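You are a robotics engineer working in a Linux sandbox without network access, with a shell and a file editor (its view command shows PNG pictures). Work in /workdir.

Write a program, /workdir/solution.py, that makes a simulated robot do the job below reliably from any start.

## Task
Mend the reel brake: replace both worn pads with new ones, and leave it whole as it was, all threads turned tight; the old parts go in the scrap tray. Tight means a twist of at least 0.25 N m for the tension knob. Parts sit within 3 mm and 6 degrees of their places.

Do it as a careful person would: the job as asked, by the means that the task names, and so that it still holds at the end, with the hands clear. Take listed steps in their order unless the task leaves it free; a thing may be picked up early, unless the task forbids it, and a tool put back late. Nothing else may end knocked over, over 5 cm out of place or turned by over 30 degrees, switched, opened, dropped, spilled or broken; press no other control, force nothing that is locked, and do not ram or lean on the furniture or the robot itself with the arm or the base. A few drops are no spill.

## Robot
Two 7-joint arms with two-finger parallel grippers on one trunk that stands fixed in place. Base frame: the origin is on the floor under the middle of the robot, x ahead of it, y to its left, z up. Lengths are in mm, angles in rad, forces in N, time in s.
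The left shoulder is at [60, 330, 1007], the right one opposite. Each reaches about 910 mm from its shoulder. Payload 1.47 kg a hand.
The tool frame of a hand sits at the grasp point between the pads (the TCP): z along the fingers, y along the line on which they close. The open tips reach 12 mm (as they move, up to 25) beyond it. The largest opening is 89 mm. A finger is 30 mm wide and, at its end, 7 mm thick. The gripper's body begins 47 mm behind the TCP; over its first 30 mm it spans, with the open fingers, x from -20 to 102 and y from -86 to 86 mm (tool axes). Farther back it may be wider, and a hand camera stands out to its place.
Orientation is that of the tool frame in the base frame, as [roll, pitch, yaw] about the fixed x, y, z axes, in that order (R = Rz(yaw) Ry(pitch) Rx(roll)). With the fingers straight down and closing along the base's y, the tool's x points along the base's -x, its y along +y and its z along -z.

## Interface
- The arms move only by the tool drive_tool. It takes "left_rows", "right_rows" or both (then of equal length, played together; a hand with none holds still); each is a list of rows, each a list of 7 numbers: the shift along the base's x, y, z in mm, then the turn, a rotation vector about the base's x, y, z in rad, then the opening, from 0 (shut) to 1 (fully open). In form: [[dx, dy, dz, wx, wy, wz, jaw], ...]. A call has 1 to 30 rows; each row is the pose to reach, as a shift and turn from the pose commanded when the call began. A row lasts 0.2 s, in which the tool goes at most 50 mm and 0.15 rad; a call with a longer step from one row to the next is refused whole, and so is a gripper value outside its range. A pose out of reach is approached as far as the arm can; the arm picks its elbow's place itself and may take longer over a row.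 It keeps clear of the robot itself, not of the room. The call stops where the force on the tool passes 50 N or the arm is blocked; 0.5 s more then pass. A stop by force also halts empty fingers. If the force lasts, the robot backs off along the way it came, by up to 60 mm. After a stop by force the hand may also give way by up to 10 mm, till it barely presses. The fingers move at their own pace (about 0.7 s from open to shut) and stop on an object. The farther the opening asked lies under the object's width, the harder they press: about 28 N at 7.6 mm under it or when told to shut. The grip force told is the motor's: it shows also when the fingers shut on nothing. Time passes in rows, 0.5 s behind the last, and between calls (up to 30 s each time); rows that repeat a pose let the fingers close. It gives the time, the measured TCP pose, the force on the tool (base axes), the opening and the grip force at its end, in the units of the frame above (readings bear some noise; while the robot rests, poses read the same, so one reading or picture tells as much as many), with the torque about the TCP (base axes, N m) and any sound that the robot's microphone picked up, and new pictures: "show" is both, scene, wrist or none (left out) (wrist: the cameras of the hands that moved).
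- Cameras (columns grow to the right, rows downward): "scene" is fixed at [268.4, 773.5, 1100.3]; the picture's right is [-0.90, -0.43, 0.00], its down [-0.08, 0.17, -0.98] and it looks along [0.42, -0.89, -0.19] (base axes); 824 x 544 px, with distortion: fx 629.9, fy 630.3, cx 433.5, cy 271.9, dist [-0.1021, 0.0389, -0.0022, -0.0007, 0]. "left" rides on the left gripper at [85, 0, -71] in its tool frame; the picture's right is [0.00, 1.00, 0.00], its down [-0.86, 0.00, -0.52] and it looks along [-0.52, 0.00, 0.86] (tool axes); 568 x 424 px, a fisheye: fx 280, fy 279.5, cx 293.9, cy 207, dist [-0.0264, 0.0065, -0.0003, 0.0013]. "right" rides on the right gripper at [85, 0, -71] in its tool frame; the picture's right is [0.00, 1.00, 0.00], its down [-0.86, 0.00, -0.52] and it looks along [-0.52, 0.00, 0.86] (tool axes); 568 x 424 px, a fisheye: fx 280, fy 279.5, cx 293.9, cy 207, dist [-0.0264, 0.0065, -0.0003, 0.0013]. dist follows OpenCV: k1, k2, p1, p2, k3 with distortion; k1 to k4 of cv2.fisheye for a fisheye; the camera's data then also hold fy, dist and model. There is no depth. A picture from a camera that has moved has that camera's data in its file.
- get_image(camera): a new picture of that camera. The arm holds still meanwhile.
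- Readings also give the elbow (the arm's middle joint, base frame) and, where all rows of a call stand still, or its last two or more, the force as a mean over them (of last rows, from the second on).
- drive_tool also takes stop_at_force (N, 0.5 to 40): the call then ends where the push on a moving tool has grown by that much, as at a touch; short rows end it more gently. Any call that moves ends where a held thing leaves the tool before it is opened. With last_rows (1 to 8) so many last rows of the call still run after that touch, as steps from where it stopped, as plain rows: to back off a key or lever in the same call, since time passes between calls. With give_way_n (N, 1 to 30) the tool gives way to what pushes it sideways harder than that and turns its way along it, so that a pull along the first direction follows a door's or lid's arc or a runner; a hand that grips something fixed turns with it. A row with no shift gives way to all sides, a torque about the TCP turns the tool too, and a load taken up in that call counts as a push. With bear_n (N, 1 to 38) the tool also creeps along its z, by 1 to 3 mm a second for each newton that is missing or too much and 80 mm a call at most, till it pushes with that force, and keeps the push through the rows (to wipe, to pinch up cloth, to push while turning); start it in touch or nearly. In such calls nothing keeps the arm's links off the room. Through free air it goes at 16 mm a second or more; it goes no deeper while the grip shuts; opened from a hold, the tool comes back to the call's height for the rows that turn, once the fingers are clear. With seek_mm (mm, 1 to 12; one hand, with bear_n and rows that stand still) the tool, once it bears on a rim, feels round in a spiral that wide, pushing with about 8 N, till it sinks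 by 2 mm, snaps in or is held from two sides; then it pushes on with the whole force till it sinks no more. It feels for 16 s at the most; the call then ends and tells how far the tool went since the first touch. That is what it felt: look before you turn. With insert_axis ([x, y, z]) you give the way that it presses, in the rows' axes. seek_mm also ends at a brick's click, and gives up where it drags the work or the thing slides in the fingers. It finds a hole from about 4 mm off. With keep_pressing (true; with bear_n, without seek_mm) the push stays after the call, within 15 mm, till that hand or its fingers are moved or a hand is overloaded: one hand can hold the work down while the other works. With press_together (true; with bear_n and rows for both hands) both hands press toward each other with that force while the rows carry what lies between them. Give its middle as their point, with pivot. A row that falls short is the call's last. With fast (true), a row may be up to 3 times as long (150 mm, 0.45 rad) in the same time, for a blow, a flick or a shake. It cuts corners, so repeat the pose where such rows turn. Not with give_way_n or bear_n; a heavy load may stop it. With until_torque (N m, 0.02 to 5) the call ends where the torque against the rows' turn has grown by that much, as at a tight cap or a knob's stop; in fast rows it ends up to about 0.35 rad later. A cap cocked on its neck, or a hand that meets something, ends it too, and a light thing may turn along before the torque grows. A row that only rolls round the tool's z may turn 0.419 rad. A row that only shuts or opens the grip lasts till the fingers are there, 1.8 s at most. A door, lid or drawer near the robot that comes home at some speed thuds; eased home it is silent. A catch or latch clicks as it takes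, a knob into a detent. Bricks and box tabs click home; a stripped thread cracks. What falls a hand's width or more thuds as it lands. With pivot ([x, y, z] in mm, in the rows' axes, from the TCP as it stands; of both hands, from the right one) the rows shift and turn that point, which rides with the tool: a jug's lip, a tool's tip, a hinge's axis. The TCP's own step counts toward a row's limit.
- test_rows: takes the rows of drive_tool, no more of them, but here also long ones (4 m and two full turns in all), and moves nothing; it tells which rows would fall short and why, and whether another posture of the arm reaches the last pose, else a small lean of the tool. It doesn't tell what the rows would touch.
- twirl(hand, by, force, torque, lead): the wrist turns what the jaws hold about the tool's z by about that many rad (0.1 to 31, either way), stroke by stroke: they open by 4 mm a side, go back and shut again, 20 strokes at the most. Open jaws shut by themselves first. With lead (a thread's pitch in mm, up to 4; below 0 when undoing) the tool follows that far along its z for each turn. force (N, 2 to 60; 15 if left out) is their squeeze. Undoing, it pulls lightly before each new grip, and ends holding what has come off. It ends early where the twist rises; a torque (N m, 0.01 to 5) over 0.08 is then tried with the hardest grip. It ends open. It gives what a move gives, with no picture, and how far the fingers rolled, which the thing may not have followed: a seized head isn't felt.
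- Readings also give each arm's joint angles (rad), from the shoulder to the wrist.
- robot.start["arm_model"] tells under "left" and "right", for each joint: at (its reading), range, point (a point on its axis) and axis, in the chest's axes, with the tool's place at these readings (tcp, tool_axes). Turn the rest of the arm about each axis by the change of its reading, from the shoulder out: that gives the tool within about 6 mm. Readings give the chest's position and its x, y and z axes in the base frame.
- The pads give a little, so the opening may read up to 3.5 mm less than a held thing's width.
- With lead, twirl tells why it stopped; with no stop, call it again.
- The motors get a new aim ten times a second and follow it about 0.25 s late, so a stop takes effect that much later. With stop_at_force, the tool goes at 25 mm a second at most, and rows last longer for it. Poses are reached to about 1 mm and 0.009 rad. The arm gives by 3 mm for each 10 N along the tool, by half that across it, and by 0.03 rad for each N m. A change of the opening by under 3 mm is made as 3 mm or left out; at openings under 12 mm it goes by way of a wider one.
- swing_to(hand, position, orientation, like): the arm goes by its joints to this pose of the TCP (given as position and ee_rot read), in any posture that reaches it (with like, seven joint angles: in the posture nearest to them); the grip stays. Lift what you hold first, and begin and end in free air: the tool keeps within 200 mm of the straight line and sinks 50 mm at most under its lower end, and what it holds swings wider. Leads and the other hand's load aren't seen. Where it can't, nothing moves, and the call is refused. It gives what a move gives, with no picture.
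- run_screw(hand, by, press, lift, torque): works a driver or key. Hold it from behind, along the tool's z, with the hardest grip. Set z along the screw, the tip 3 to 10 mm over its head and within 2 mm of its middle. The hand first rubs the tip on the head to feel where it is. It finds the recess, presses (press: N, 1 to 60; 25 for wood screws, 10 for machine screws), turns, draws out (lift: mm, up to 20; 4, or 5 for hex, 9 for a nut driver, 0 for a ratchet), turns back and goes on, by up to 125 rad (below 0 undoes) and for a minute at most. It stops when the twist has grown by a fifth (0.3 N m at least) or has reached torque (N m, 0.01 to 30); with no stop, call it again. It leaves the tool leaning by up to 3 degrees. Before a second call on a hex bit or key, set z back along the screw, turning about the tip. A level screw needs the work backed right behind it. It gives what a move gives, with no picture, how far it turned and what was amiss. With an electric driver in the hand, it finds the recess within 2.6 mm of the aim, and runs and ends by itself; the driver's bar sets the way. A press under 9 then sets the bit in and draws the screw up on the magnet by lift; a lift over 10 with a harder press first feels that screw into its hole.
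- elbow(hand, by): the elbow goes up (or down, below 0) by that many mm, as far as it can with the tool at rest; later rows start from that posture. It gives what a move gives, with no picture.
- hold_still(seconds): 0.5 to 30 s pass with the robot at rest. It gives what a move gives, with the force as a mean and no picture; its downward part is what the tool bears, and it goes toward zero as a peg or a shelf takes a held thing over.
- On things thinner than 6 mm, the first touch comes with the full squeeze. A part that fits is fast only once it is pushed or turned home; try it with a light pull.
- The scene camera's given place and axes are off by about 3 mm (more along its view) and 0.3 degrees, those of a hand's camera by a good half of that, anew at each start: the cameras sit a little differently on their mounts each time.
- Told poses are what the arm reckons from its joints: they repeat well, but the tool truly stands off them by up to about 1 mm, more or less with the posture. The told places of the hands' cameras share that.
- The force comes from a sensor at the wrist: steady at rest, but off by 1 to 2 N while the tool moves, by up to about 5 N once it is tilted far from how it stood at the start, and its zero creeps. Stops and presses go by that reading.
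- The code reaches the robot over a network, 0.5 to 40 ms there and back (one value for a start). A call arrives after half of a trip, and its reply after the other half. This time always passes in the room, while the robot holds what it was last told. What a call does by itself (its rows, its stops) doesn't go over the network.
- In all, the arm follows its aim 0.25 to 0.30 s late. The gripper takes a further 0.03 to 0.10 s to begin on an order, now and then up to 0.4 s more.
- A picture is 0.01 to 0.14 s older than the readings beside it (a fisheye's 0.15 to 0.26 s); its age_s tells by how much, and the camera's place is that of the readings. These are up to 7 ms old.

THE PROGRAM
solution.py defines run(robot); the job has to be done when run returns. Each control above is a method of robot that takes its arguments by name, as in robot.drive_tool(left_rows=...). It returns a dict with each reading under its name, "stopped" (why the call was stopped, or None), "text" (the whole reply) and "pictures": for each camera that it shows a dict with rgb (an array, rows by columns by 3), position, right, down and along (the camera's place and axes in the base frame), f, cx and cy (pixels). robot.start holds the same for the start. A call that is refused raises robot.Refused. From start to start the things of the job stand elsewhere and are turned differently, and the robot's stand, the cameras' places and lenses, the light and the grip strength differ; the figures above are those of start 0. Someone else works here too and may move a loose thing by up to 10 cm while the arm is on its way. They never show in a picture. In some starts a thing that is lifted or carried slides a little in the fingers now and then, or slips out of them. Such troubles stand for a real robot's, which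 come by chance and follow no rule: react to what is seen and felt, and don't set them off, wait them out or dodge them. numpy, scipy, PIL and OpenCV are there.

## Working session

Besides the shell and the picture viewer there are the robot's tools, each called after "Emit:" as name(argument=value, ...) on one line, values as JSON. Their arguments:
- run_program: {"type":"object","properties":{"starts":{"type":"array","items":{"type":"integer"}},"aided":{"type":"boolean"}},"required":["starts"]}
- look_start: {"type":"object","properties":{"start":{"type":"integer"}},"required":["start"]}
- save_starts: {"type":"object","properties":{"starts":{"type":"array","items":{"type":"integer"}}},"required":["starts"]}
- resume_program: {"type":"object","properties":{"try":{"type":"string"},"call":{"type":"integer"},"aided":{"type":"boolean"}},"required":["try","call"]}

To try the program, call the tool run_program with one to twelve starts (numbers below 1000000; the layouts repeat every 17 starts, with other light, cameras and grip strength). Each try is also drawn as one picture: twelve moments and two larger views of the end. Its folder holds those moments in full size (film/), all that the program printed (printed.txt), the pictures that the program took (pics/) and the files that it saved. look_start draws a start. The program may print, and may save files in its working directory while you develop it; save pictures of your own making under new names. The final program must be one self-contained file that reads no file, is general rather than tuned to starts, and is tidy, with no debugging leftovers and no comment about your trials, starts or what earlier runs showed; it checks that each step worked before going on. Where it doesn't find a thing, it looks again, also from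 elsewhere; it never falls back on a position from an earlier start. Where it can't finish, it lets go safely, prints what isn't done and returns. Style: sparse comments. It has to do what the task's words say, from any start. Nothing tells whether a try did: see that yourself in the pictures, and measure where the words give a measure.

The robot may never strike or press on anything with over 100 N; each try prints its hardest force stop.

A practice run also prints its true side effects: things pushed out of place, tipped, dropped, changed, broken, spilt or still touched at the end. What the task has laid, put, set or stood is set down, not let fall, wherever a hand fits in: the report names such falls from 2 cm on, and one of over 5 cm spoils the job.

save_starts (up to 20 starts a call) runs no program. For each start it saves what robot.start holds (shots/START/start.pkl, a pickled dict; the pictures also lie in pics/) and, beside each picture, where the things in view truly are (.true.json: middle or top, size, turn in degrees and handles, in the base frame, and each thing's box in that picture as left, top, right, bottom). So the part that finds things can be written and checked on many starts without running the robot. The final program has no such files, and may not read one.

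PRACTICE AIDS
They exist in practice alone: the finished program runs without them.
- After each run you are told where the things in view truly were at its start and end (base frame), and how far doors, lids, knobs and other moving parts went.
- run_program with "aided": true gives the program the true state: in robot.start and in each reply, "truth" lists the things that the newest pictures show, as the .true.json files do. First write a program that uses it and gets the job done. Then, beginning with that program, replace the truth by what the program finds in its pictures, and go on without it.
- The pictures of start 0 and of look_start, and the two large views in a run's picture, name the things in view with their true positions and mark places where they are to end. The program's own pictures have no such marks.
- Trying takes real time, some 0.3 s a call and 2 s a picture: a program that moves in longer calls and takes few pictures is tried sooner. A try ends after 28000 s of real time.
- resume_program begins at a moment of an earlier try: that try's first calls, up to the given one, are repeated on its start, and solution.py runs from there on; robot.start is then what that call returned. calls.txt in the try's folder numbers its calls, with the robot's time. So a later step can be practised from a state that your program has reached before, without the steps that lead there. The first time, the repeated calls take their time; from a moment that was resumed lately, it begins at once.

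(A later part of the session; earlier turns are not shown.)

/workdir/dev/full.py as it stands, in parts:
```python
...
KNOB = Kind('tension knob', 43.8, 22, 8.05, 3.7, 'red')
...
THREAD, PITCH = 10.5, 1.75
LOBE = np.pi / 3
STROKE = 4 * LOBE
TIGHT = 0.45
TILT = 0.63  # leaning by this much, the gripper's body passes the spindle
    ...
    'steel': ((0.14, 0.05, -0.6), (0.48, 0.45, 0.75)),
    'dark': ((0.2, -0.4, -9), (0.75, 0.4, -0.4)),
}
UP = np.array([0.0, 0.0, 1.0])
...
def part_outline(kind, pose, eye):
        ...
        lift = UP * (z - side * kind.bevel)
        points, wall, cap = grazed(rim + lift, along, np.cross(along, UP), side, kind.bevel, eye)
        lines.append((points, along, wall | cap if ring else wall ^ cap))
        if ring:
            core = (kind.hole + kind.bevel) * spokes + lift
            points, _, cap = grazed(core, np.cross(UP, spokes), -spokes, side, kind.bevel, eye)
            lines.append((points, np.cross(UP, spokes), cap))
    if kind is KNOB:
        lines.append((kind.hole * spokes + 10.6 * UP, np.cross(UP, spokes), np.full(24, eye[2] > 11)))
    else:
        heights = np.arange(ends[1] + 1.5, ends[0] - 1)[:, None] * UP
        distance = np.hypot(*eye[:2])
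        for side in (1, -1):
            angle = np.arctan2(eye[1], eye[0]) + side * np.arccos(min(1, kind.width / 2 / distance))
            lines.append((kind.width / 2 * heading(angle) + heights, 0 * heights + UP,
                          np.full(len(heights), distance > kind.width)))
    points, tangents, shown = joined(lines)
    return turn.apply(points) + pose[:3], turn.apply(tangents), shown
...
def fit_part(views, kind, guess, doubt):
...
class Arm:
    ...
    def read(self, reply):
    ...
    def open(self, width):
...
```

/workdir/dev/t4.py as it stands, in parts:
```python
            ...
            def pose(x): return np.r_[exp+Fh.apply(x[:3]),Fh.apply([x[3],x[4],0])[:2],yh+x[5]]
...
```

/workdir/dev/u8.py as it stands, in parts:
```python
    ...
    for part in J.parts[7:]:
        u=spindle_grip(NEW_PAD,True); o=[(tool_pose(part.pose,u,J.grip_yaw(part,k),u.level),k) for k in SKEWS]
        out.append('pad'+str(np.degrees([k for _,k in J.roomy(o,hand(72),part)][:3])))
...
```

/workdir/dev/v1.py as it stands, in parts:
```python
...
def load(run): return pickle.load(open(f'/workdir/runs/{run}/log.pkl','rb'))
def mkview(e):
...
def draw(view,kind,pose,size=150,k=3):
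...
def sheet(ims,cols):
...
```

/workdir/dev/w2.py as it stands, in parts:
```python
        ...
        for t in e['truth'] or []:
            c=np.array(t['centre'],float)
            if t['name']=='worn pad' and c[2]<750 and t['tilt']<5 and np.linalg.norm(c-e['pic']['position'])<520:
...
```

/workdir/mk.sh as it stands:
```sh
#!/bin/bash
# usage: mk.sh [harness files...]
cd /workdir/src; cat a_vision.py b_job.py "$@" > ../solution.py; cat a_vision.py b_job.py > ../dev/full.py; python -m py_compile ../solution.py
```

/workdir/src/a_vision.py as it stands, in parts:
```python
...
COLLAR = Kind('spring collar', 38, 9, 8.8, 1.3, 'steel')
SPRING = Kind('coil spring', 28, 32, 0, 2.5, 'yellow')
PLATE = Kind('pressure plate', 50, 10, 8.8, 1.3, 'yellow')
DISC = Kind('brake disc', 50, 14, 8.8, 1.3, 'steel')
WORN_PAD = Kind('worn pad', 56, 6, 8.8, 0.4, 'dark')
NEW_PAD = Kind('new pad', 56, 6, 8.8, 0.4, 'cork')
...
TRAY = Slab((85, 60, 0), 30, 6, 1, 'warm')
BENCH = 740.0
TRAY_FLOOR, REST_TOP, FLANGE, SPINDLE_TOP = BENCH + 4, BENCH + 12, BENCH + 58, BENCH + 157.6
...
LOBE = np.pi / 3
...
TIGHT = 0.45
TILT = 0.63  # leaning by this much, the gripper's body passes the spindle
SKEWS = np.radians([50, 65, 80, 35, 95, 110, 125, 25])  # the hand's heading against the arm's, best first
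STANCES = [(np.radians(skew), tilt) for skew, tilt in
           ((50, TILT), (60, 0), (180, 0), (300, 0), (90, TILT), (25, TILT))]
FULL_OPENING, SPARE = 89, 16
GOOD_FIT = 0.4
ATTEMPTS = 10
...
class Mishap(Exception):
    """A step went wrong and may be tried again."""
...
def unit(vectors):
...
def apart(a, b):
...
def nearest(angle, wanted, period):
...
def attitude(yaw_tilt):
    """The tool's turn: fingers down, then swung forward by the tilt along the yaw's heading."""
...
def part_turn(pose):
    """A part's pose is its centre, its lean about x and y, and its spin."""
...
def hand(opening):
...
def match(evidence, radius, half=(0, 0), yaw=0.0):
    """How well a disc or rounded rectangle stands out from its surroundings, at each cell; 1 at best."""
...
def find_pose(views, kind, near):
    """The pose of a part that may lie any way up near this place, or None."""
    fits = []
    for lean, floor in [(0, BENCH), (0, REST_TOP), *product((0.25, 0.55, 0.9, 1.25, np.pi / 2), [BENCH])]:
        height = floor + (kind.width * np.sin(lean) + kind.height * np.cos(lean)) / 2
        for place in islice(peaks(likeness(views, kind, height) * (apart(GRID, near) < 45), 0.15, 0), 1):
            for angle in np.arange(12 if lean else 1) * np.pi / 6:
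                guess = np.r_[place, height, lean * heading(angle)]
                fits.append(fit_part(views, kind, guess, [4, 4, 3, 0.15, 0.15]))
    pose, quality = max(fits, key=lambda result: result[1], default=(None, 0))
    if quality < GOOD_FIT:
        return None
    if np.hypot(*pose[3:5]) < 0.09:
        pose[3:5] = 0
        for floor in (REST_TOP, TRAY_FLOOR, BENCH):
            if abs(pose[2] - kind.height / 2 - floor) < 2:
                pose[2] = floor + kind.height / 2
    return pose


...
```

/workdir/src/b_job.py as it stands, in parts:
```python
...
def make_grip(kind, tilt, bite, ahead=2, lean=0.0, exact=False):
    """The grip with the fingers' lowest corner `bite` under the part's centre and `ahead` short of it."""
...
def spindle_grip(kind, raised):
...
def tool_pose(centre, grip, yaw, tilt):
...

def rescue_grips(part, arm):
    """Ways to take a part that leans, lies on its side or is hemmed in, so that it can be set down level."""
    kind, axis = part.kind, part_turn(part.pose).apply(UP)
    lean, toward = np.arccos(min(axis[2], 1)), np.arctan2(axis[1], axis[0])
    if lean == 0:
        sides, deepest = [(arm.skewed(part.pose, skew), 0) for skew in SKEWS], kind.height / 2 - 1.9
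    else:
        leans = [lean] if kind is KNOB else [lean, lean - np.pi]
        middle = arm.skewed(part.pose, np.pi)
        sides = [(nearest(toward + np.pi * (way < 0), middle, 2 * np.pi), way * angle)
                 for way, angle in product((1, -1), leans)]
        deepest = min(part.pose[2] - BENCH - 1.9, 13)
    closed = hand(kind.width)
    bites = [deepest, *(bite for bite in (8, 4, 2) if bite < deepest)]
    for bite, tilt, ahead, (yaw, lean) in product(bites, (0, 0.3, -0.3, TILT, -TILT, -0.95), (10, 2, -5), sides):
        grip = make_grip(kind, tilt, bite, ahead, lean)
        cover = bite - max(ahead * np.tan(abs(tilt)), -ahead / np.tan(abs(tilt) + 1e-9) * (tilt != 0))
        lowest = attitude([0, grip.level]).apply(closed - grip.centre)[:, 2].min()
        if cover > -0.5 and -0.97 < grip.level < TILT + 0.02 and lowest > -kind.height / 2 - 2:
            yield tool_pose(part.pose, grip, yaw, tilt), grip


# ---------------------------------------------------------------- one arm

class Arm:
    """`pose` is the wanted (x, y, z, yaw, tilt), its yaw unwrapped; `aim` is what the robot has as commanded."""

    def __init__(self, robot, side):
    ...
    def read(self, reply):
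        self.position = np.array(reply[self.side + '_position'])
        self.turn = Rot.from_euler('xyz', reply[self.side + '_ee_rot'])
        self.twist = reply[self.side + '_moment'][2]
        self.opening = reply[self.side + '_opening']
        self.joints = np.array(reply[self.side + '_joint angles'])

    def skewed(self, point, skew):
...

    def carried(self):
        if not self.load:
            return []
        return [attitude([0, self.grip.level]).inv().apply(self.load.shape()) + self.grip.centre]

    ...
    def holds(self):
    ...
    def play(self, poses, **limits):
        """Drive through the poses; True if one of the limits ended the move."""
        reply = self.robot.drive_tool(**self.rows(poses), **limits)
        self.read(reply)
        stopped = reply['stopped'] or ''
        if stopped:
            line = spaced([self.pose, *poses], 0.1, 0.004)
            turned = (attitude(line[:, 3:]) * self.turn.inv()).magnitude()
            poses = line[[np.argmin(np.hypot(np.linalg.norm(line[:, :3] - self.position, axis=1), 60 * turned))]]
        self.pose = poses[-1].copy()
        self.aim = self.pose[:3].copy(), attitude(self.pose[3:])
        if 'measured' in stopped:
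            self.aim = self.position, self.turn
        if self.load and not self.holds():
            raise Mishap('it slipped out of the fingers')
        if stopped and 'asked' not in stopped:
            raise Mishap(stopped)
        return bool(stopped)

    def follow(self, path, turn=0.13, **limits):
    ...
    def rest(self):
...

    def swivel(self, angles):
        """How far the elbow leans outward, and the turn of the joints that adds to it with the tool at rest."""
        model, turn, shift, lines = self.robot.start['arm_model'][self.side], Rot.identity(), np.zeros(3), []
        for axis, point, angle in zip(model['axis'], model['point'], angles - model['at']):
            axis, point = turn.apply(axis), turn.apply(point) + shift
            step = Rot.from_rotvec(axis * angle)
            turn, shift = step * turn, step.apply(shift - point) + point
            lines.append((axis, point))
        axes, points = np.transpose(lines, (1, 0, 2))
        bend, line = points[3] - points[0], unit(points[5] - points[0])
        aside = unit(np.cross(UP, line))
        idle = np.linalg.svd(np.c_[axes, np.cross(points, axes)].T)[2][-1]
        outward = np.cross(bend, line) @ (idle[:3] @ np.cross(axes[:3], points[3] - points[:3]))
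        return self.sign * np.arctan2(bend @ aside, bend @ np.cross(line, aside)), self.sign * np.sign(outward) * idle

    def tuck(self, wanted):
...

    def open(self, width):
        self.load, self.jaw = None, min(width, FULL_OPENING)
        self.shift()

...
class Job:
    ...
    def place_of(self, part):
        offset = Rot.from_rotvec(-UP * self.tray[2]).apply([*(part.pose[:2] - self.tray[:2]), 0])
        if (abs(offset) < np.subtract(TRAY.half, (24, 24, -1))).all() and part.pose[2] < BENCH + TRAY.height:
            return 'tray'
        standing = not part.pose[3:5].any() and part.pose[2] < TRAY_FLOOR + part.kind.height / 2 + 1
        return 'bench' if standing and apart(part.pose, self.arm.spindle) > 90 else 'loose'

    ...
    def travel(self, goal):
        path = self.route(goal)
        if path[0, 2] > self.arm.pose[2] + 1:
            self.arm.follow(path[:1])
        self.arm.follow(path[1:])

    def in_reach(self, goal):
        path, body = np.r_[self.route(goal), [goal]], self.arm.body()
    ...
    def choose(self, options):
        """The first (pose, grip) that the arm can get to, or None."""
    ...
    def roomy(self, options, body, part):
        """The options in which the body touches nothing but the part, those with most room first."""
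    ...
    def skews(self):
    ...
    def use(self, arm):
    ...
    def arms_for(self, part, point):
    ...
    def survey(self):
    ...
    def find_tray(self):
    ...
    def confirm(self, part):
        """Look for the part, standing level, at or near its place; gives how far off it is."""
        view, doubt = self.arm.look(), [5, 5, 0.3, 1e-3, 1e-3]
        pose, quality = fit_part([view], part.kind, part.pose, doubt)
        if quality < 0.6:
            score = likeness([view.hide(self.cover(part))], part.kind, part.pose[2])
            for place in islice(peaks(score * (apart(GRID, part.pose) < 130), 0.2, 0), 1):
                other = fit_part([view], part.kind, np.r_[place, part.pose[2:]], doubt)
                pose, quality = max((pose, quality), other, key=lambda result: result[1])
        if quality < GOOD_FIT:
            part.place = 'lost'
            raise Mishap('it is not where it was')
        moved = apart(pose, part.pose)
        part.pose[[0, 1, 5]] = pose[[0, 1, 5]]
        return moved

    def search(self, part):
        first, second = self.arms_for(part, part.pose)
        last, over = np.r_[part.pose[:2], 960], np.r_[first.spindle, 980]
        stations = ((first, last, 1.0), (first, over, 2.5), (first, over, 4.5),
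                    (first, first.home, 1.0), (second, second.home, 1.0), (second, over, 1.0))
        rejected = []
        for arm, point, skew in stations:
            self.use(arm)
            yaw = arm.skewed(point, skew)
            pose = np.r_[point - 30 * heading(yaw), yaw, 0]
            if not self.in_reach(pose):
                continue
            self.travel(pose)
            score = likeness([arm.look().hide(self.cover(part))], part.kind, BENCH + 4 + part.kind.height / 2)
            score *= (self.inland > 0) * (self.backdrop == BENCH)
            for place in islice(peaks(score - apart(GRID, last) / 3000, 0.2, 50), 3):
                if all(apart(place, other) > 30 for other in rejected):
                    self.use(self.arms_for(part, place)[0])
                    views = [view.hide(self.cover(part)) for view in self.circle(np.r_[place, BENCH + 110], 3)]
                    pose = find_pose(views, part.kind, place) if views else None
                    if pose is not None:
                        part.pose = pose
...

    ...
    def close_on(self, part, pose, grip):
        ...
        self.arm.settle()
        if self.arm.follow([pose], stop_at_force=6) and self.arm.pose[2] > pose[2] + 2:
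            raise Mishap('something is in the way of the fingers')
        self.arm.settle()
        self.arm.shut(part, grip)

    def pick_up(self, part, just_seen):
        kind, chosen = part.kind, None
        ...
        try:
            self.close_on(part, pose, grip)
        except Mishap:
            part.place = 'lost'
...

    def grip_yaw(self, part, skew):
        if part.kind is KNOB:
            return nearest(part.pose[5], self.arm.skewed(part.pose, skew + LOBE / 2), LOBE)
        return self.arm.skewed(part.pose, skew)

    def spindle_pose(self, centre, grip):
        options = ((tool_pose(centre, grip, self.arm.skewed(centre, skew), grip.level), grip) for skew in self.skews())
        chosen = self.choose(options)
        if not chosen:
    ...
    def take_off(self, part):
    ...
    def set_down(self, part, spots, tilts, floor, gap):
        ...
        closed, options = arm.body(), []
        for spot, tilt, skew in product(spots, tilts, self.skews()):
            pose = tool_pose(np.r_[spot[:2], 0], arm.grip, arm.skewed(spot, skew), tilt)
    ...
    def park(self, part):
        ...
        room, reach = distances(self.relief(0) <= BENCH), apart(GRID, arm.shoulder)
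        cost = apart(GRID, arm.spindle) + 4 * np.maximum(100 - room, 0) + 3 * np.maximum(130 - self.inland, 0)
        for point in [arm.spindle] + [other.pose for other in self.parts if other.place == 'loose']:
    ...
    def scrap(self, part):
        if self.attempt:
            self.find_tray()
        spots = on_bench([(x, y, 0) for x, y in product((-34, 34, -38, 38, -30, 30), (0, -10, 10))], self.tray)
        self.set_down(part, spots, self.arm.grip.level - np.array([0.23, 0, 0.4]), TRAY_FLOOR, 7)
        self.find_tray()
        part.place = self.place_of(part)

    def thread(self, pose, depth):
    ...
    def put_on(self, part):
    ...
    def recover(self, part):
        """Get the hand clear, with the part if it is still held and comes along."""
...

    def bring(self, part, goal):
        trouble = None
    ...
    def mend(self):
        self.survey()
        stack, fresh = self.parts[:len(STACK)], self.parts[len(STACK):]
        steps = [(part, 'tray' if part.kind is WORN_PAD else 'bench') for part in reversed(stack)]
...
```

```bash
cd /workdir/dev && python - <<'EOF'
from v1 import *
L=load('019_start0')
for t in L[3]['truth']: print({k:v for k,v in t.items() if k!='box'})
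EOF
```

```text
{'name': 'brake pad', 'centre': [559.0, 165.0, 755.0], 'size': [56.0, 56.0, 6.0], 'yaw': -72.0, 'tilt': 0, 'foot_top_z': [752.0, 758.0]}
{'name': 'brake disc', 'centre': [680.0, 80.0, 811.0], 'size': [50.0, 50.0, 14.0], 'yaw': -90.0, 'tilt': 0, 'foot_top_z': [804.0, 818.0]}
{'name': 'brake pad', 'centre': [648.0, 195.0, 755.0], 'size': [56.0, 56.0, 6.0], 'yaw': -72.0, 'tilt': 0, 'foot_top_z': [752.0, 758.0]}
{'name': 'pressure plate', 'centre': [680.0, 80.0, 829.0], 'size': [50.0, 50.0, 10.0], 'yaw': -90.0, 'tilt': 0, 'foot_top_z': [824.0, 834.0]}
{'name': 'coil spring', 'centre': [680.0, 80.0, 850.0], 'size': [28.0, 28.0, 32.0], 'yaw': -90.0, 'tilt': 0, 'foot_top_z': [834.0, 866.0]}
{'name': 'spring collar', 'centre': [680.0, 80.0, 870.0], 'size': [38.0, 38.0, 9.0], 'yaw': -90.0, 'tilt': 0, 'foot_top_z': [866.0, 875.0]}
{'name': 'tension knob', 'centre': [680.0, 80.0, 886.0], 'size': [50.0, 44.0, 22.0], 'yaw': -90.0, 'tilt': 0, 'foot_top_z': [875.0, 897.0]}
{'name': 'worn pad', 'centre': [680.0, 80.0, 801.0], 'size': [56.0, 56.0, 6.0], 'yaw': -90.0, 'tilt': 0, 'foot_top_z': [798.0, 804.0]}
{'name': 'worn pad', 'centre': [680.0, 80.0, 821.0], 'size': [56.0, 56.0, 6.0], 'yaw': -90.0, 'tilt': 0, 'foot_top_z': [818.0, 824.0]}
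{'name': 'scrap tray', 'top': [694.0, -178.0, 744.0], 'size': [114.0, 164.0], 'yaw': -62.0}
{'name': 'pad rest', 'centre': [603.0, 180.0, 746.0], 'size': [40.0, 150.0, 12.0], 'yaw': -72.0, 'tilt': 0, 'foot_top_z': [740.0, 752.0]}
{'name': 'scrap tray', 'centre': [694.0, -178.0, 755.0], 'size': [120.0, 170.0, 30.0], 'yaw': -62.0, 'tilt': 0, 'foot_top_z': [740.0, 770.0]}
```

```bash
cd /workdir/dev && sed -i "s/            c=np.array(t\['centre'\],float)/            if 'centre' not in t: continue\n            c=np.array(t['centre'],float)/" w2.py && python w2.py
```

```text
tray 172
[[ 0.31  0.42  0.44  0.47  0.5   0.53  0.55  0.57  0.57]
 [-1.87 -1.82 -1.66 -1.53 -1.28 -0.83 -0.48 -0.2   0.18]
 [-0.75 -0.02  0.2   0.27  0.34  0.38  0.43  0.47  0.48]]
pad 220
[[ 0.3   0.32  0.35  0.4   0.46  0.51  0.57  0.59  0.61]
 [-1.63 -1.44 -0.44 -0.19 -0.01  0.18  0.22  0.25  0.26]
 [-1.58 -1.39 -1.23 -1.16 -0.86 -0.3   0.08  0.2   0.25]]
[[ 0.45  0.52  0.45  0.53  0.4   0.54  0.56  0.59  0.59  0.58  0.48  0.46  0.45  0.5   0.48  0.44  0.46  0.45  0.45  0.49  0.35  0.39  0.4   0.39  0.41  0.33  0.4   0.34  0.49  0.49  0.49  0.5 ]
 [-0.27 -0.22 -0.21 -0.11 -0.11 -0.3  -0.17 -0.31 -0.38 -0.21 -0.06 -0.12 -0.08 -0.02  0.01  0.04  0.09  0.06  0.16  0.18  0.16  0.17  0.2   0.21  0.22  0.2   0.26  0.21 -1.45 -1.33 -1.27 -1.25]
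 [-1.58 -1.33 -1.26 -1.23 -1.21 -1.19 -1.18 -1.17 -1.15 -1.12 -1.09 -1.06 -1.01 -0.97 -0.92 -0.88 -0.83 -0.8  -0.7  -0.56 -0.53 -0.43 -0.36 -0.32 -0.27 -0.11 -0.03  0.    0.07  0.11  0.17  0.24]]
[[ 0.45  0.45  0.45  0.45  0.45  0.45  0.44  0.42  0.42  0.44  0.47  0.44  0.44  0.43  0.43  0.42  0.42  0.42  0.42  0.31]
 [-0.49 -0.48 -0.48 -0.48 -0.48 -0.47 -0.47 -0.47 -0.47 -0.45 -0.44 -0.38 -0.35 -0.25 -0.22 -0.2  -0.2   0.1   0.11  0.18]
 [ 0.2   0.2   0.25  0.2   0.25  0.21  0.2   0.2   0.21  0.2   0.38  0.26  0.23  0.29  0.29  0.26  0.27 -0.75 -0.7  -0.45]]
```

```bash
cd /workdir && python - <<'EOF'
import re
p='src/a_vision.py'; s=open(p).read()
s=s.replace("'dark': ((0.2, -0.4, -9), (0.75, 0.4, -0.4)),","'dark': ((0.2, -0.42, -9), (0.75, 0.4, 0.15)),")
s=s.replace("""        lines.append((kind.hole * spokes + 10.6 * UP, np.cross(UP, spokes), np.full(24, eye[2] > 11)))
""","""        for radius, z in ((kind.hole, 10.6), (BORE, -10.8), (HUB, -10.5)):
            lines.append((radius * spokes + z * UP, np.cross(UP, spokes), np.full(24, eye[2] / z > 1)))
""")
s=s.replace("LOBE = np.pi / 3\n","LOBE = np.pi / 3\nHUB, BORE = 14, 6\n")
open(p,'w').write(s)
EOF
./mk.sh; cd dev; cat > w3.py <<'EOF'
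from v1 import *
import full
np.set_printoptions(precision=2,suppress=True,linewidth=200)
L=load('019_start16')
es=[e for e in L if 1172<e['t']<1186]
V=[mkview(e) for e in es]; print(len(V))
best=max((fit_part(V,KNOB,np.r_[631,276,751,np.pi,0,s],[4,4,1,.02,.02]) for s in (0,)),key=lambda r:r[1]); print(best)
sheet([draw(v,KNOB,best[0],110,4) for v in V],3)
EOF
python w3.py
```

```text
4
(array([631.47, 275.45, 750.48,   3.14,   0.  ,  -0.57]), np.float64(0.7408006668090821))
```

View /workdir/pics/z.png

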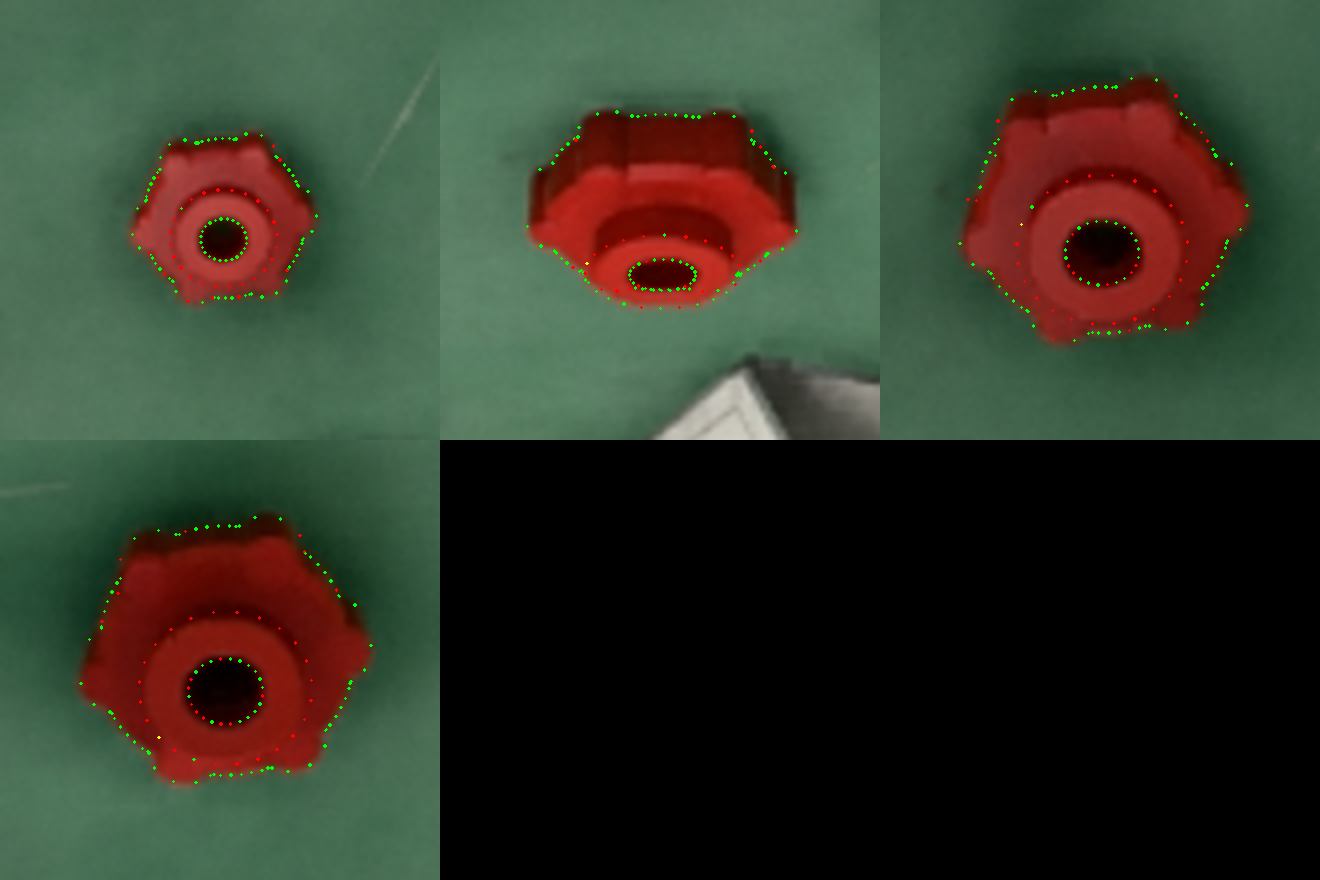

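```bash
cd /workdir && python - <<'EOF'
p='src/a_vision.py'; s=open(p).read()
def rep(a,b):
    global s
    assert s.count(a)==1,(s.count(a),a)
    s=s.replace(a,b)
rep("HUB, BORE = 14, 6\n","HUB, BORE = 12.7, 6.2\n")
rep("""    fits = []
    for lean, floor in [(0, BENCH), (0, REST_TOP), *product((0.25, 0.55, 0.9, 1.25, np.pi / 2), [BENCH])]:
        height = floor + (kind.width * np.sin(lean) + kind.height * np.cos(lean)) / 2
""","""    fits, leans = [], [0, 0.25, 0.55, 0.9, 1.25, np.pi / 2] + [2.0, 2.7, np.pi] * (kind is KNOB)
    for lean, floor in [(0, REST_TOP), *product(leans, [BENCH])]:
        height = floor + (kind.width * np.sin(lean) + kind.height * abs(np.cos(lean))) / 2
""")
rep("np.arange(12 if lean else 1) * np.pi / 6","np.arange(12 if lean % np.pi else 1) * np.pi / 6")
rep("""    if np.hypot(*pose[3:5]) < 0.09:
        pose[3:5] = 0
        for floor in (REST_TOP, TRAY_FLOOR, BENCH):
            if abs(pose[2] - kind.height / 2 - floor) < 2:
                pose[2] = floor + kind.height / 2
    return pose
""","""    lean = np.hypot(*pose[3:5])
    if np.sin(lean) < 0.09:
        pose[3:5] = unit(pose[3:5]) * nearest(0, lean, np.pi)
        heights = np.array([BENCH, TRAY_FLOOR, REST_TOP]) + kind.height / 2
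        if pose[2] < heights[-1] + 3:
            pose[2] = heights[abs(heights - pose[2]).argmin()]
    return pose
""")
open(p,'w').write(s)
EOF
./mk.sh; cd dev; cat > w4.py <<'EOF'
from v1 import *
import re,glob,time
np.set_printoptions(precision=1,suppress=True,linewidth=200)
KINDS={k.name:k for k in (KNOB,COLLAR,SPRING,PLATE,DISC,WORN_PAD,NEW_PAD)}
for d in sorted(glob.glob('/workdir/runs/019_*')):
    L=None
    for l in open(d+'/log.txt'):
        m=re.match(r' *(\d+) +find_pose (tension knob) (\d) \[(.*?)\].* q (\S+) true (.*)',l)
        if m:
            L=L or load(d.split('/')[-1]); es=[e for e in L if e['t']<=int(m[1])+0.6][-int(m[3]):]
            V=[mkview(e) for e in es]; t=time.process_time()
            p=find_pose(V,KINDS[m[2]],np.array(m[4].split(),float)); t=time.process_time()-t
            q=None if p is None else fit_part(V,KNOB,p,[1,1,1,.01,.01])[1]
            print(d[-7:],m[1],None if p is None else (p[:3],round(np.degrees(np.hypot(*p[3:5])))),'q',q and round(q,2),'was',m[5],m[6],'%.1fs'%t)
EOF
python w4.py | cut -c1-170
```

```text
_start0 176 (array([686.3, 284.7, 751. ]), 0) q 0.77 was 0.78 (array([687., 285., 751.]), 0) 12.9s
_start1 202 (array([452.6,  47.2, 751. ]), 0) q 0.66 was 0.70 (array([453.,  47., 751.]), 0) 12.7s
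start10 206 (array([541.4, 168.3, 757.7]), 161) q 0.79 was 0.47 (array([541., 168., 758.]), 160) 13.0s
start10 246 (array([525. , 160.5, 753. ]), 8) q 0.74 was 0.79 (array([525., 160., 753.]), 8) 13.1s
start10 282 (array([529.3, 159.2, 753. ]), 9) q 0.74 was 0.79 (array([529., 159., 753.]), 9) 13.1s
start16 207 (array([345.5,  51.1, 751. ]), 180) q 0.82 was 0.45 (array([345.,  51., 751.]), 180) 13.4s
start16 254 (array([671. , 308.6, 751. ]), 180) q 0.78 was 0.44 (array([671., 309., 751.]), 180) 13.3s
start16 294 (array([663.7, 319.4, 751. ]), 180) q 0.76 was 0.47 (array([664., 320., 751.]), 180) 13.3s
start16 339 (array([669. , 308.6, 751. ]), 180) q 0.8 was 0.45 None 13.6s
start16 377 (array([670.4, 290.4, 751. ]), 180) q 0.77 was 0.48 (array([670., 291., 751.]), 180) 14.0s
start16 962 (array([633.9, 274.6, 751. ]), 180) q 0.82 was 0.45 (array([634., 275., 751.]), 180) 13.9s
start16 1005 (array([633.2, 274.3, 751. ]), 180) q 0.82 was 0.40 (array([633., 275., 751.]), 180) 13.7s
start16 1047 (array([630.4, 278.2, 751. ]), 180) q 0.85 was 0.47 (array([630., 278., 751.]), 180) 13.6s
start16 1090 (array([634.3, 275.9, 751. ]), 180) q 0.83 was 0.48 (array([634., 276., 751.]), 180) 13.9s
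start16 1137 (array([633.5, 274.7, 751. ]), 180) q 0.82 was 0.61 None 13.9s
start16 1185 (array([631.5, 275.6, 751. ]), 180) q 0.83 was 0.47 (array([631., 276., 751.]), 180) 14.3s
start16 1232 (array([633.3, 276. , 751. ]), 180) q 0.84 was 0.50 (array([633., 276., 751.]), 180) 14.2s
start16 1273 (array([635.1, 279.8, 751. ]), 180) q 0.78 was 0.55 (array([635., 280., 751.]), 180) 14.2s
```

```bash
cd /workdir && grep -n -B7 -A6 -E 'passed|force on' runs/019_start7/log.txt | cut -c1-210 | head -30; cat runs/01[5679]_*/log.txt runs/01[567]_*/printed.txt 2>/dev/null | grep 'confirm tension knob' | sed 's/.* q \([0-9.]*\).*/\1/' | sort -n | tr '\n' ' '
```

```text
24-  400   confirm brake disc [527.2 390.3 747. ] moved 0.2 q 0.61 err [ 0.2 -0.7  0. ] tilt 0
25-  407   grip l brake disc o 48.7 rel 50.0 tilt 0.63 level 0.63 f [ 1.   1.6 -0.9]
26-  409 !! DROP brake disc put_on [533.8 352.2 797. ]
27-  410 !! MISHAP put_on it slipped out of the fingers []
28-  428   find_pose brake disc 3 [532. 352.] (array([532.5, 353.4, 747. ]), array([0., 0.])) q 0.62 true (array([532., 353., 747.]), 0)
29-  428   found bench err [0.5 0.4 0. ] tilt 0
30-  442 !! off pick_up left [530.4 355.6 768.9  -0.8   0.6] e [1.5 1.3 3.1] f [0.1 2.6 3.6] {'stop_at_force': 6}
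31:  445 !! MISHAP pick_up stopped in row 1 (left hand): the force on the tool passed its limit at 50 N (the readings are from after the stop); the commanded pose is now the measured one 
32-  464   find_pose brake disc 3 [594. 368.] (array([594. , 367.3, 747. ]), array([0., 0.])) q 0.59 true (array([593., 368., 747.]), 0)
33-  464   found bench err [ 1.  -0.7  0. ] tilt 0
34-  481   grip l brake disc o 49.3 rel 65.0 tilt 0.63 level 0.63 f [ 0.9  2.  -0.9]
35-  500   on brake disc touches ['803.4[ 0  1 -1]']
36-  505   confirm new pad [663.4 146.  755. ] moved 2.1 q 0.88 err [ 0.4 -1.   0. ] tilt 0
37-  510   grip l new pad o 55.1 rel 35.0 tilt 0.63 level 0.63 f [ 1.1  1.9 -1.1]
0.41 0.43 0.43 0.63 0.65 0.66 0.67 0.67 0.68 0.68 0.69 0.69 0.69 0.69 0.70 0.70 0.71 0.71 0.72 0.72 0.72 0.73 0.73 0.73 0.73 0.73 0.73 0.73 0.73 0.73 0.74 0.74 0.74 0.74 0.75 0.75 0.75 0.76 0.76 0.76 0.77 0.77 0.77 0.77 0.77 0.78 0.78 0.78 0.78 0.81 0.81 0.83 
```

```bash
cd /workdir/dev && python - <<'EOF'
from v1 import *
L=load('019_start7')
es=[e for e in L if 415<e['t']<460]
for e in es:
    print(round(e['t']),e['side'],e['p'].round(),[(t['name'][-6:],t['centre']) for t in e['truth'] if 'centre' in t and t['centre'][1]>120 and t['name']!='brake pad' and t['name']!='pad rest'])
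ims=[Image.fromarray(np.asarray(e['pic']['rgb'],np.uint8)) for e in (es[2],es[-2])]
sheet(ims,2)
EOF
grep -n -i -E '^ *[0-9]+.* 4(3[5-9]|4[0-6])\.' ../runs/019_start7/calls.txt | cut -c1-260 | head
```

```text
416 left [516. 376. 960.] [('e disc', [532.0, 353.0, 747.0]), (' plate', [733.0, 313.0, 745.0]), ('collar', [615.0, 308.0, 744.0]), ('n knob', [465.0, 280.0, 751.0])]
419 left [490. 398. 850.] [('e disc', [532.0, 353.0, 747.0]), (' plate', [733.0, 313.0, 745.0]), ('collar', [615.0, 308.0, 744.0]), ('n knob', [465.0, 280.0, 751.0])]
422 left [532. 352. 851.] [('e disc', [532.0, 353.0, 747.0]), (' plate', [733.0, 313.0, 745.0]), ('collar', [615.0, 308.0, 744.0]), ('n knob', [465.0, 280.0, 751.0])]
428 left [532. 352. 850.] [('e disc', [532.0, 353.0, 747.0]), (' plate', [733.0, 313.0, 745.0]), ('collar', [615.0, 308.0, 744.0]), ('n knob', [465.0, 280.0, 751.0])]
453 left [515. 378. 960.] [('e disc', [593.0, 368.0, 747.0]), (' plate', [733.0, 313.0, 745.0]), ('collar', [615.0, 308.0, 744.0]), ('n knob', [465.0, 280.0, 751.0])]
456 left [550. 413. 849.] [('e disc', [593.0, 368.0, 747.0]), (' plate', [733.0, 313.0, 745.0]), ('collar', [615.0, 308.0, 744.0]), ('n knob', [465.0, 280.0, 751.0])]
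459 left [594. 367. 850.] [('e disc', [593.0, 368.0, 747.0]), (' plate', [733.0, 313.0, 745.0]), ('collar', [615.0, 308.0, 744.0]), ('n knob', [465.0, 280.0, 751.0])]
268:268 436.6 s drive_tool
269:269 439.8 s drive_tool
270:270 441.9 s drive_tool
271:271 442.9 s hold_still
272:272 443.7 s drive_tool
273:273 444.8 s drive_tool
274:274 446.1 s drive_tool
```

View /workdir/pics/z.png

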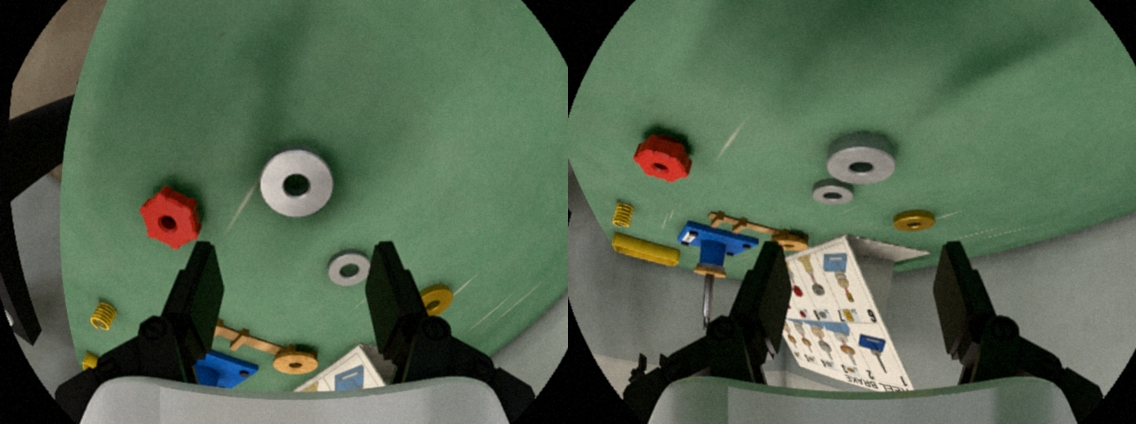

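```bash
cd /workdir && python - <<'EOF'
import re
p='src/a_vision.py'; s=open(p).read()
def rep(a,b):
    global s
    assert s.count(a)==1,(s.count(a),a)
    s=s.replace(a,b)
rep("TILT = 0.63  # leaning by this much, the gripper's body passes the spindle\n",
    "TILT = 0.63  # leaning by this much, the gripper's body passes the spindle\nTILT_LIMITS = -1.0, 0.65\n")
open(p,'w').write(s)

p='src/b_job.py'; s=open(p).read()
a=s.index("def rescue_grips"); b=s.index("# ---------------------------------------------------------------- one arm")
s=s[:a]+'''def rescue_grips(part, arm):
    """Ways to take a part that leans, is overturned or is hemmed in; first those that set it down level."""
    kind, axis = part.kind, part_turn(part.pose).apply(UP)
    lean, toward = np.hypot(*part.pose[3:5]), np.arctan2(axis[1], axis[0])
    if np.sin(lean) < 0.01:
        sides, deepest = [(arm.grip_yaw(part, skew), -lean) for skew in SKEWS], kind.height / 2 - 1.9
    else:
        leans = [np.arccos(axis[2]) - flip for flip in ([0] if kind is KNOB else [0, np.pi])]
        middle = arm.skewed(part.pose, np.pi)
        sides = [(nearest(toward + np.pi * (way < 0), middle, 2 * np.pi), way * angle)
                 for way, angle in product((1, -1), leans)]
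        deepest = min(part.pose[2] - BENCH - 1.9, 13)
    closed, options = hand(kind.width), []
    bites = [deepest, *(bite for bite in (8, 4, 2) if bite < deepest)]
    for bite, tilt, ahead, (yaw, lean) in product(bites, (0, 0.3, -0.3, TILT, -TILT, -0.98), (10, 2, -5), sides):
        grip = make_grip(kind, tilt, bite, ahead, lean)
        cover = bite - max(ahead * np.tan(abs(tilt)), -ahead / np.tan(abs(tilt) + 1e-9) * (tilt != 0))
        final = np.clip(grip.level, *TILT_LIMITS)
        askew = abs(grip.level - final)
        fall = -attitude([0, final]).apply(closed - grip.centre)[:, 2].min() - kind.height / 2
        # An overturned knob is laid on its side first.
        if cover > -0.5 and fall < 15 and askew < (1.55 if kind is KNOB else 0.4):
            options.append((askew > 0 or fall > 2, tool_pose(part.pose, grip, yaw, tilt), grip))
    return [[option[1:] for option in options if option[0] == rough] for rough in (False, True)]


'''+s[b:]
a=s.index("    def swivel(self"); b=s.index("    def open(self")
s=s[:a]+'''    def tuck(self):
        """Swing the right elbow back from the wall, with the tool at rest."""
        if self.side == 'right' and abs(self.joints[2]) > 0.15 and self.elbow[1] < self.shoulder[1] + 30:
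            like = self.joints + 1.3 * self.joints[2] * np.array([1, 0, -1, 0, 0, 0, 0])
            with suppress(self.robot.Refused):
                self.read(self.robot.swing_to(hand=self.side, position=self.aim[0].tolist(), like=like.tolist(),
                                              orientation=self.aim[1].as_euler('xyz').tolist()))

'''+s[b:]
rep("""        self.joints = np.array(reply[self.side + '_joint angles'])
""","""        self.joints, self.elbow = np.array(reply[self.side + '_joint angles']), reply[self.side + '_elbow']
""")
rep("""    def carried(self):
""","""    def grip_yaw(self, part, skew):
        if part.kind is not KNOB:
            return self.skewed(part.pose, skew)
        x, y, _ = part_turn(part.pose).apply([1, 0, 0])
        return nearest(np.arctan2(y, x), self.skewed(part.pose, skew + LOBE / 2), LOBE)

    def carried(self):
""")
a=s.index("    def grip_yaw(self, part, skew):\n        if part.kind is KNOB:"); b=s.index("    def spindle_pose")
s=s[:a]+s[b:]
rep("""        if self.load and not self.holds():
            raise Mishap('it slipped""","""        if 'blocked' in stopped:
            self.tuck()
        if self.load and not self.holds():
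            raise Mishap('it slipped""")
rep("""        self.arm.follow(path[1:])

""","""        for leg in np.array_split(path[1:], 1 + len(path) // (30 if self.arm is self.left else 9)):
            self.arm.tuck()
            self.arm.follow(leg)

""")
rep("""        if (abs(offset) < np.subtract(TRAY.half, (24, 24, -1))).all() and part.pose[2] < BENCH + TRAY.height:""",
    """        if (abs(offset[:2]) < np.subtract(TRAY.half[:2], 15)).all() and part.pose[2] < BENCH + TRAY.height - 4:""")
rep("""        if quality < GOOD_FIT:
            part.place = 'lost'
            raise Mishap('it is not where it was')""","""        if quality < GOOD_FIT + 0.13 * (part.kind is KNOB):
            part.place = 'lost'
            raise Mishap('it is not where it was')""")
rep("score *= (self.inland > 0) * (self.backdrop == BENCH)","score *= (self.inland > 15) * (self.backdrop == BENCH)")
rep("""        if self.arm.follow([pose], stop_at_force=6) and self.arm.pose[2] > pose[2] + 2:
            raise""","""        self.arm.follow([pose], stop_at_force=6)
        self.arm.rest()
        if self.arm.position[2] > pose[2] + 2.4:
            raise""")
a=s.index("    def pick_up(self"); b=s.index("        try:\n            self.close_on")
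s=s[:a]+'''    def pick_up(self, part):
        kind, body, level = part.kind, hand(part.kind.width + SPARE), not part.pose[3:5].any()
        usual = spindle_grip(kind, part.pose[2] > REST_TOP and apart(part.pose, self.arm.spindle) > 95)
        for arm in self.arms_for(part, part.pose):
            self.use(arm)
            arm.open(kind.width + SPARE)
            options = [(tool_pose(part.pose, usual, arm.grip_yaw(part, skew), usual.level), usual)
                       for skew in self.skews() if level]
            chosen = self.choose(self.roomy(options, body, part))
            for options in () if chosen else rescue_grips(part, arm):
                chosen = chosen or self.choose(self.roomy(options, body, part))
            if chosen:
                break
        else:
            part.place = 'lost'
            raise Mishap('the fingers cannot get at it')
        pose, grip = chosen
        if level:
            self.travel(pose + [0, 0, 85, 0, 0])
            if self.confirm(part) > 8:
                raise Mishap('it has been moved')
            yaw = nearest(part.pose[5], pose[3], LOBE) if kind is KNOB else pose[3]
            pose = tool_pose(part.pose, grip, yaw, pose[4])
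'''+s[b:]
rep("product(spots, tilts, self.skews()):","product(spots, np.clip(tilts, *TILT_LIMITS), self.skews()):")
rep("3 * np.maximum(130 - self.inland, 0)","3 * np.maximum(190 - self.inland, 0)")
rep("""        if self.attempt:
            self.find_tray()
""","")
rep("""TRAY_FLOOR, 7)
        self.find_tray()
        part.place = self.place_of(part)
""","""TRAY_FLOOR, 7)
""")
a=s.index("    def bring(self"); b=s.index("        stack, fresh = ")
s=s[:a]+'''    def advance(self, part, goal):
        if part.place == 'hand' and goal == 'tray':
            self.find_tray()
        if part.place == 'lost':
            self.search(part)
        if part.place == 'near spindle' or part.place == 'spindle' != goal:
            self.take_off(part)
        elif part.place not in (goal, 'hand'):
            self.pick_up(part)
        if part.place == 'hand':
            if goal == 'spindle' and self.arm.grip.exact:
                self.put_on(part)
            elif goal == 'tray' and self.arm is self.right:
                self.scrap(part)
            else:
                self.park(part)
        if goal == 'tray':
            self.find_tray()
            part.place = self.place_of(part)

    def bring(self, part, goal):
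        trouble = None
        for self.attempt in range(ATTEMPTS):
            try:
                if trouble:
                    self.recover(part)
                trouble = None
                self.advance(part, goal)
                if part.place == goal:
                    return
            except (Mishap, self.robot.Refused) as error:
                trouble = error
        raise Mishap(trouble or 'it does not stay there')

    def mend(self):
        for _ in range(2):
            with suppress(Mishap, self.robot.Refused):
                self.survey()
                break
        else:
            self.survey()
'''+s[b:]
rep("""        if part.place == 'hand' and goal == 'tray':
            self.find_tray()""","""        if part.place == 'hand' and goal == 'tray' and self.arm is self.right:
            self.find_tray()""")
open(p,'w').write(s)

p='dev/u8.py'; s=open(p).read(); s=s.replace('J.grip_yaw(','J.arm.grip_yaw('); open(p,'w').write(s)
EOF
./mk.sh; cd dev; python u8.py | cut -c1-200
```

```text
0 -479.0 knob:l50/0.0/m12 collar:l50/0.6/m12 spring:l50/0.6/m12 plate:l125/0.6/m12 pad:r65/0.2/m6 disc:l50/0.6/m12 pad:r25/0.2/m6 pad[50. 65. 80.] pad[50. 65. 80.]
1 -527.0 knob:l50/0.0/m12 collar:l50/0.6/m12 spring:l50/0.6/m12 plate:l50/0.6/m12 pad:r65/0.2/m6 disc:l50/0.6/m12 pad:r25/0.2/m6 pad[50. 65. 80.] pad[50. 65. 80.]
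2 -525.0 knob:l50/0.0/m12 collar:l50/0.6/m12 spring:l50/0.6/m12 plate:l50/0.6/m12 pad:r35/0.2/m6 disc:l50/0.6/m12 pad:r125/0.4/m6 pad[50. 65. 80.] pad[50. 65. 80.]
3 -537.0 knob:l50/0.0/m12 collar:l50/0.6/m12 spring:l50/0.6/m12 plate:l50/0.6/m12 pad:r50/0.2/m6 disc:l80/0.6/m12 pad:r95/0.2/m6 pad[50. 65. 80.] pad[50. 65. 80.]
4 -535.0 knob:l50/0.0/m12 collar:l50/0.6/m12 spring:l50/0.6/m12 plate:l50/0.6/m12 pad:r65/0.2/m6 disc:l50/0.6/m12 pad:r95/0.2/m6 pad[50. 65. 80.] pad[50. 65. 80.]
5 -481.0 knob:l50/0.0/m12 collar:l50/0.6/m12 spring:l50/0.6/m12 plate:l50/0.6/m12 pad:r95/0.2/m6 disc:l50/0.6/m12 pad:r50/0.2/m6 pad[50. 65. 80.] pad[50. 65. 80.]
6 -589.0 knob:r50/0.0/m12 collar:l50/0.6/m12 spring:l50/0.6/m12 plate:l50/0.6/m12 pad:r35/0.2/m6 disc:l50/0.6/m12 pad:r125/0.2/m6 pad[50. 65. 80.] pad[50. 65. 80.]
7 -535.0 knob:l50/0.0/m12 collar:l50/0.6/m12 spring:l50/0.6/m12 plate:l50/0.6/m12 pad:r35/0.2/m6 disc:l50/0.6/m12 pad:r125/0.2/m6 pad[50. 65. 80.] pad[35. 25. 50.]
8 -483.0 knob:l50/0.0/m12 collar:l50/0.6/m12 spring:l50/0.6/m12 plate:l50/0.6/m12 pad:r110/0.4/m6 disc:l80/0.6/m12 pad:r65/0.2/m6 pad[50. 65. 80.] pad[50. 65. 80.]
9 -585.0 knob:r50/0.0/m12 collar:l50/0.6/m12 spring:l50/0.6/m12 plate:l50/0.6/m12 pad:r80/0.2/m12 disc:l50/0.6/m12 pad:r110/0.4/m6 pad[50. 65. 80.] pad[50. 65. 80.]
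10 -541.0 knob:l50/0.0/m12 collar:l50/0.6/m12 spring:l50/0.6/m12 plate:l50/0.6/m12 pad:r25/0.4/m6 disc:l125/0.6/m12 pad:r25/0.2/m6 pad[50. 65. 80.] pad[50. 65. 80.]
11 -539.0 knob:l50/0.0/m12 collar:l50/0.6/m12 spring:l50/0.6/m12 plate:l65/0.6/m12 pad:r50/0.2/m6 disc:l50/0.6/m12 pad:r125/0.2/m6 pad[50. 65. 80.] pad[50. 65. 80.]
12 -481.0 knob:l50/0.0/m12 collar:l50/0.6/m12 spring:l35/0.6/m12 plate:l50/0.6/m12 pad:r35/0.4/m6 disc:l50/0.6/m12 pad:r125/0.2/m6 pad[50. 65. 80.] pad[50. 65. 80.]
13 -581.0 knob:r50/0.0/m12 collar:l50/0.6/m12 spring:l50/0.6/m12 plate:l25/0.6/m12 pad:r35/0.4/m6 disc:l50/0.6/m12 pad:r35/0.4/m6 pad[50. 65. 80.] pad[50. 65. 80.]
14 -499.0 knob:l50/0.0/m12 collar:l50/0.6/m12 spring:l50/0.6/m12 plate:l50/0.6/m12 pad:r125/0.4/m6 disc:l50/0.6/m12 pad:r125/0.4/m6 pad[50. 65. 80.] pad[50. 65. 80.]
15 -489.0 knob:l50/0.0/m12 collar:l50/0.6/m12 spring:l50/0.6/m12 plate:l50/0.6/m12 pad:r110/0.4/m6 disc:l50/0.6/m12 pad:r95/0.4/m6 pad[50. 65. 80.] pad[25. 50. 35.]
16 -495.0 knob:l50/0.0/m12 collar:l50/0.6/m12 spring:l50/0.6/m12 plate:l50/0.6/m12 pad:r50/0.2/m6 disc:l50/0.6/m12 pad:r125/0.2/m6 pad[50. 65. 80.] pad[50. 65. 80.]
```

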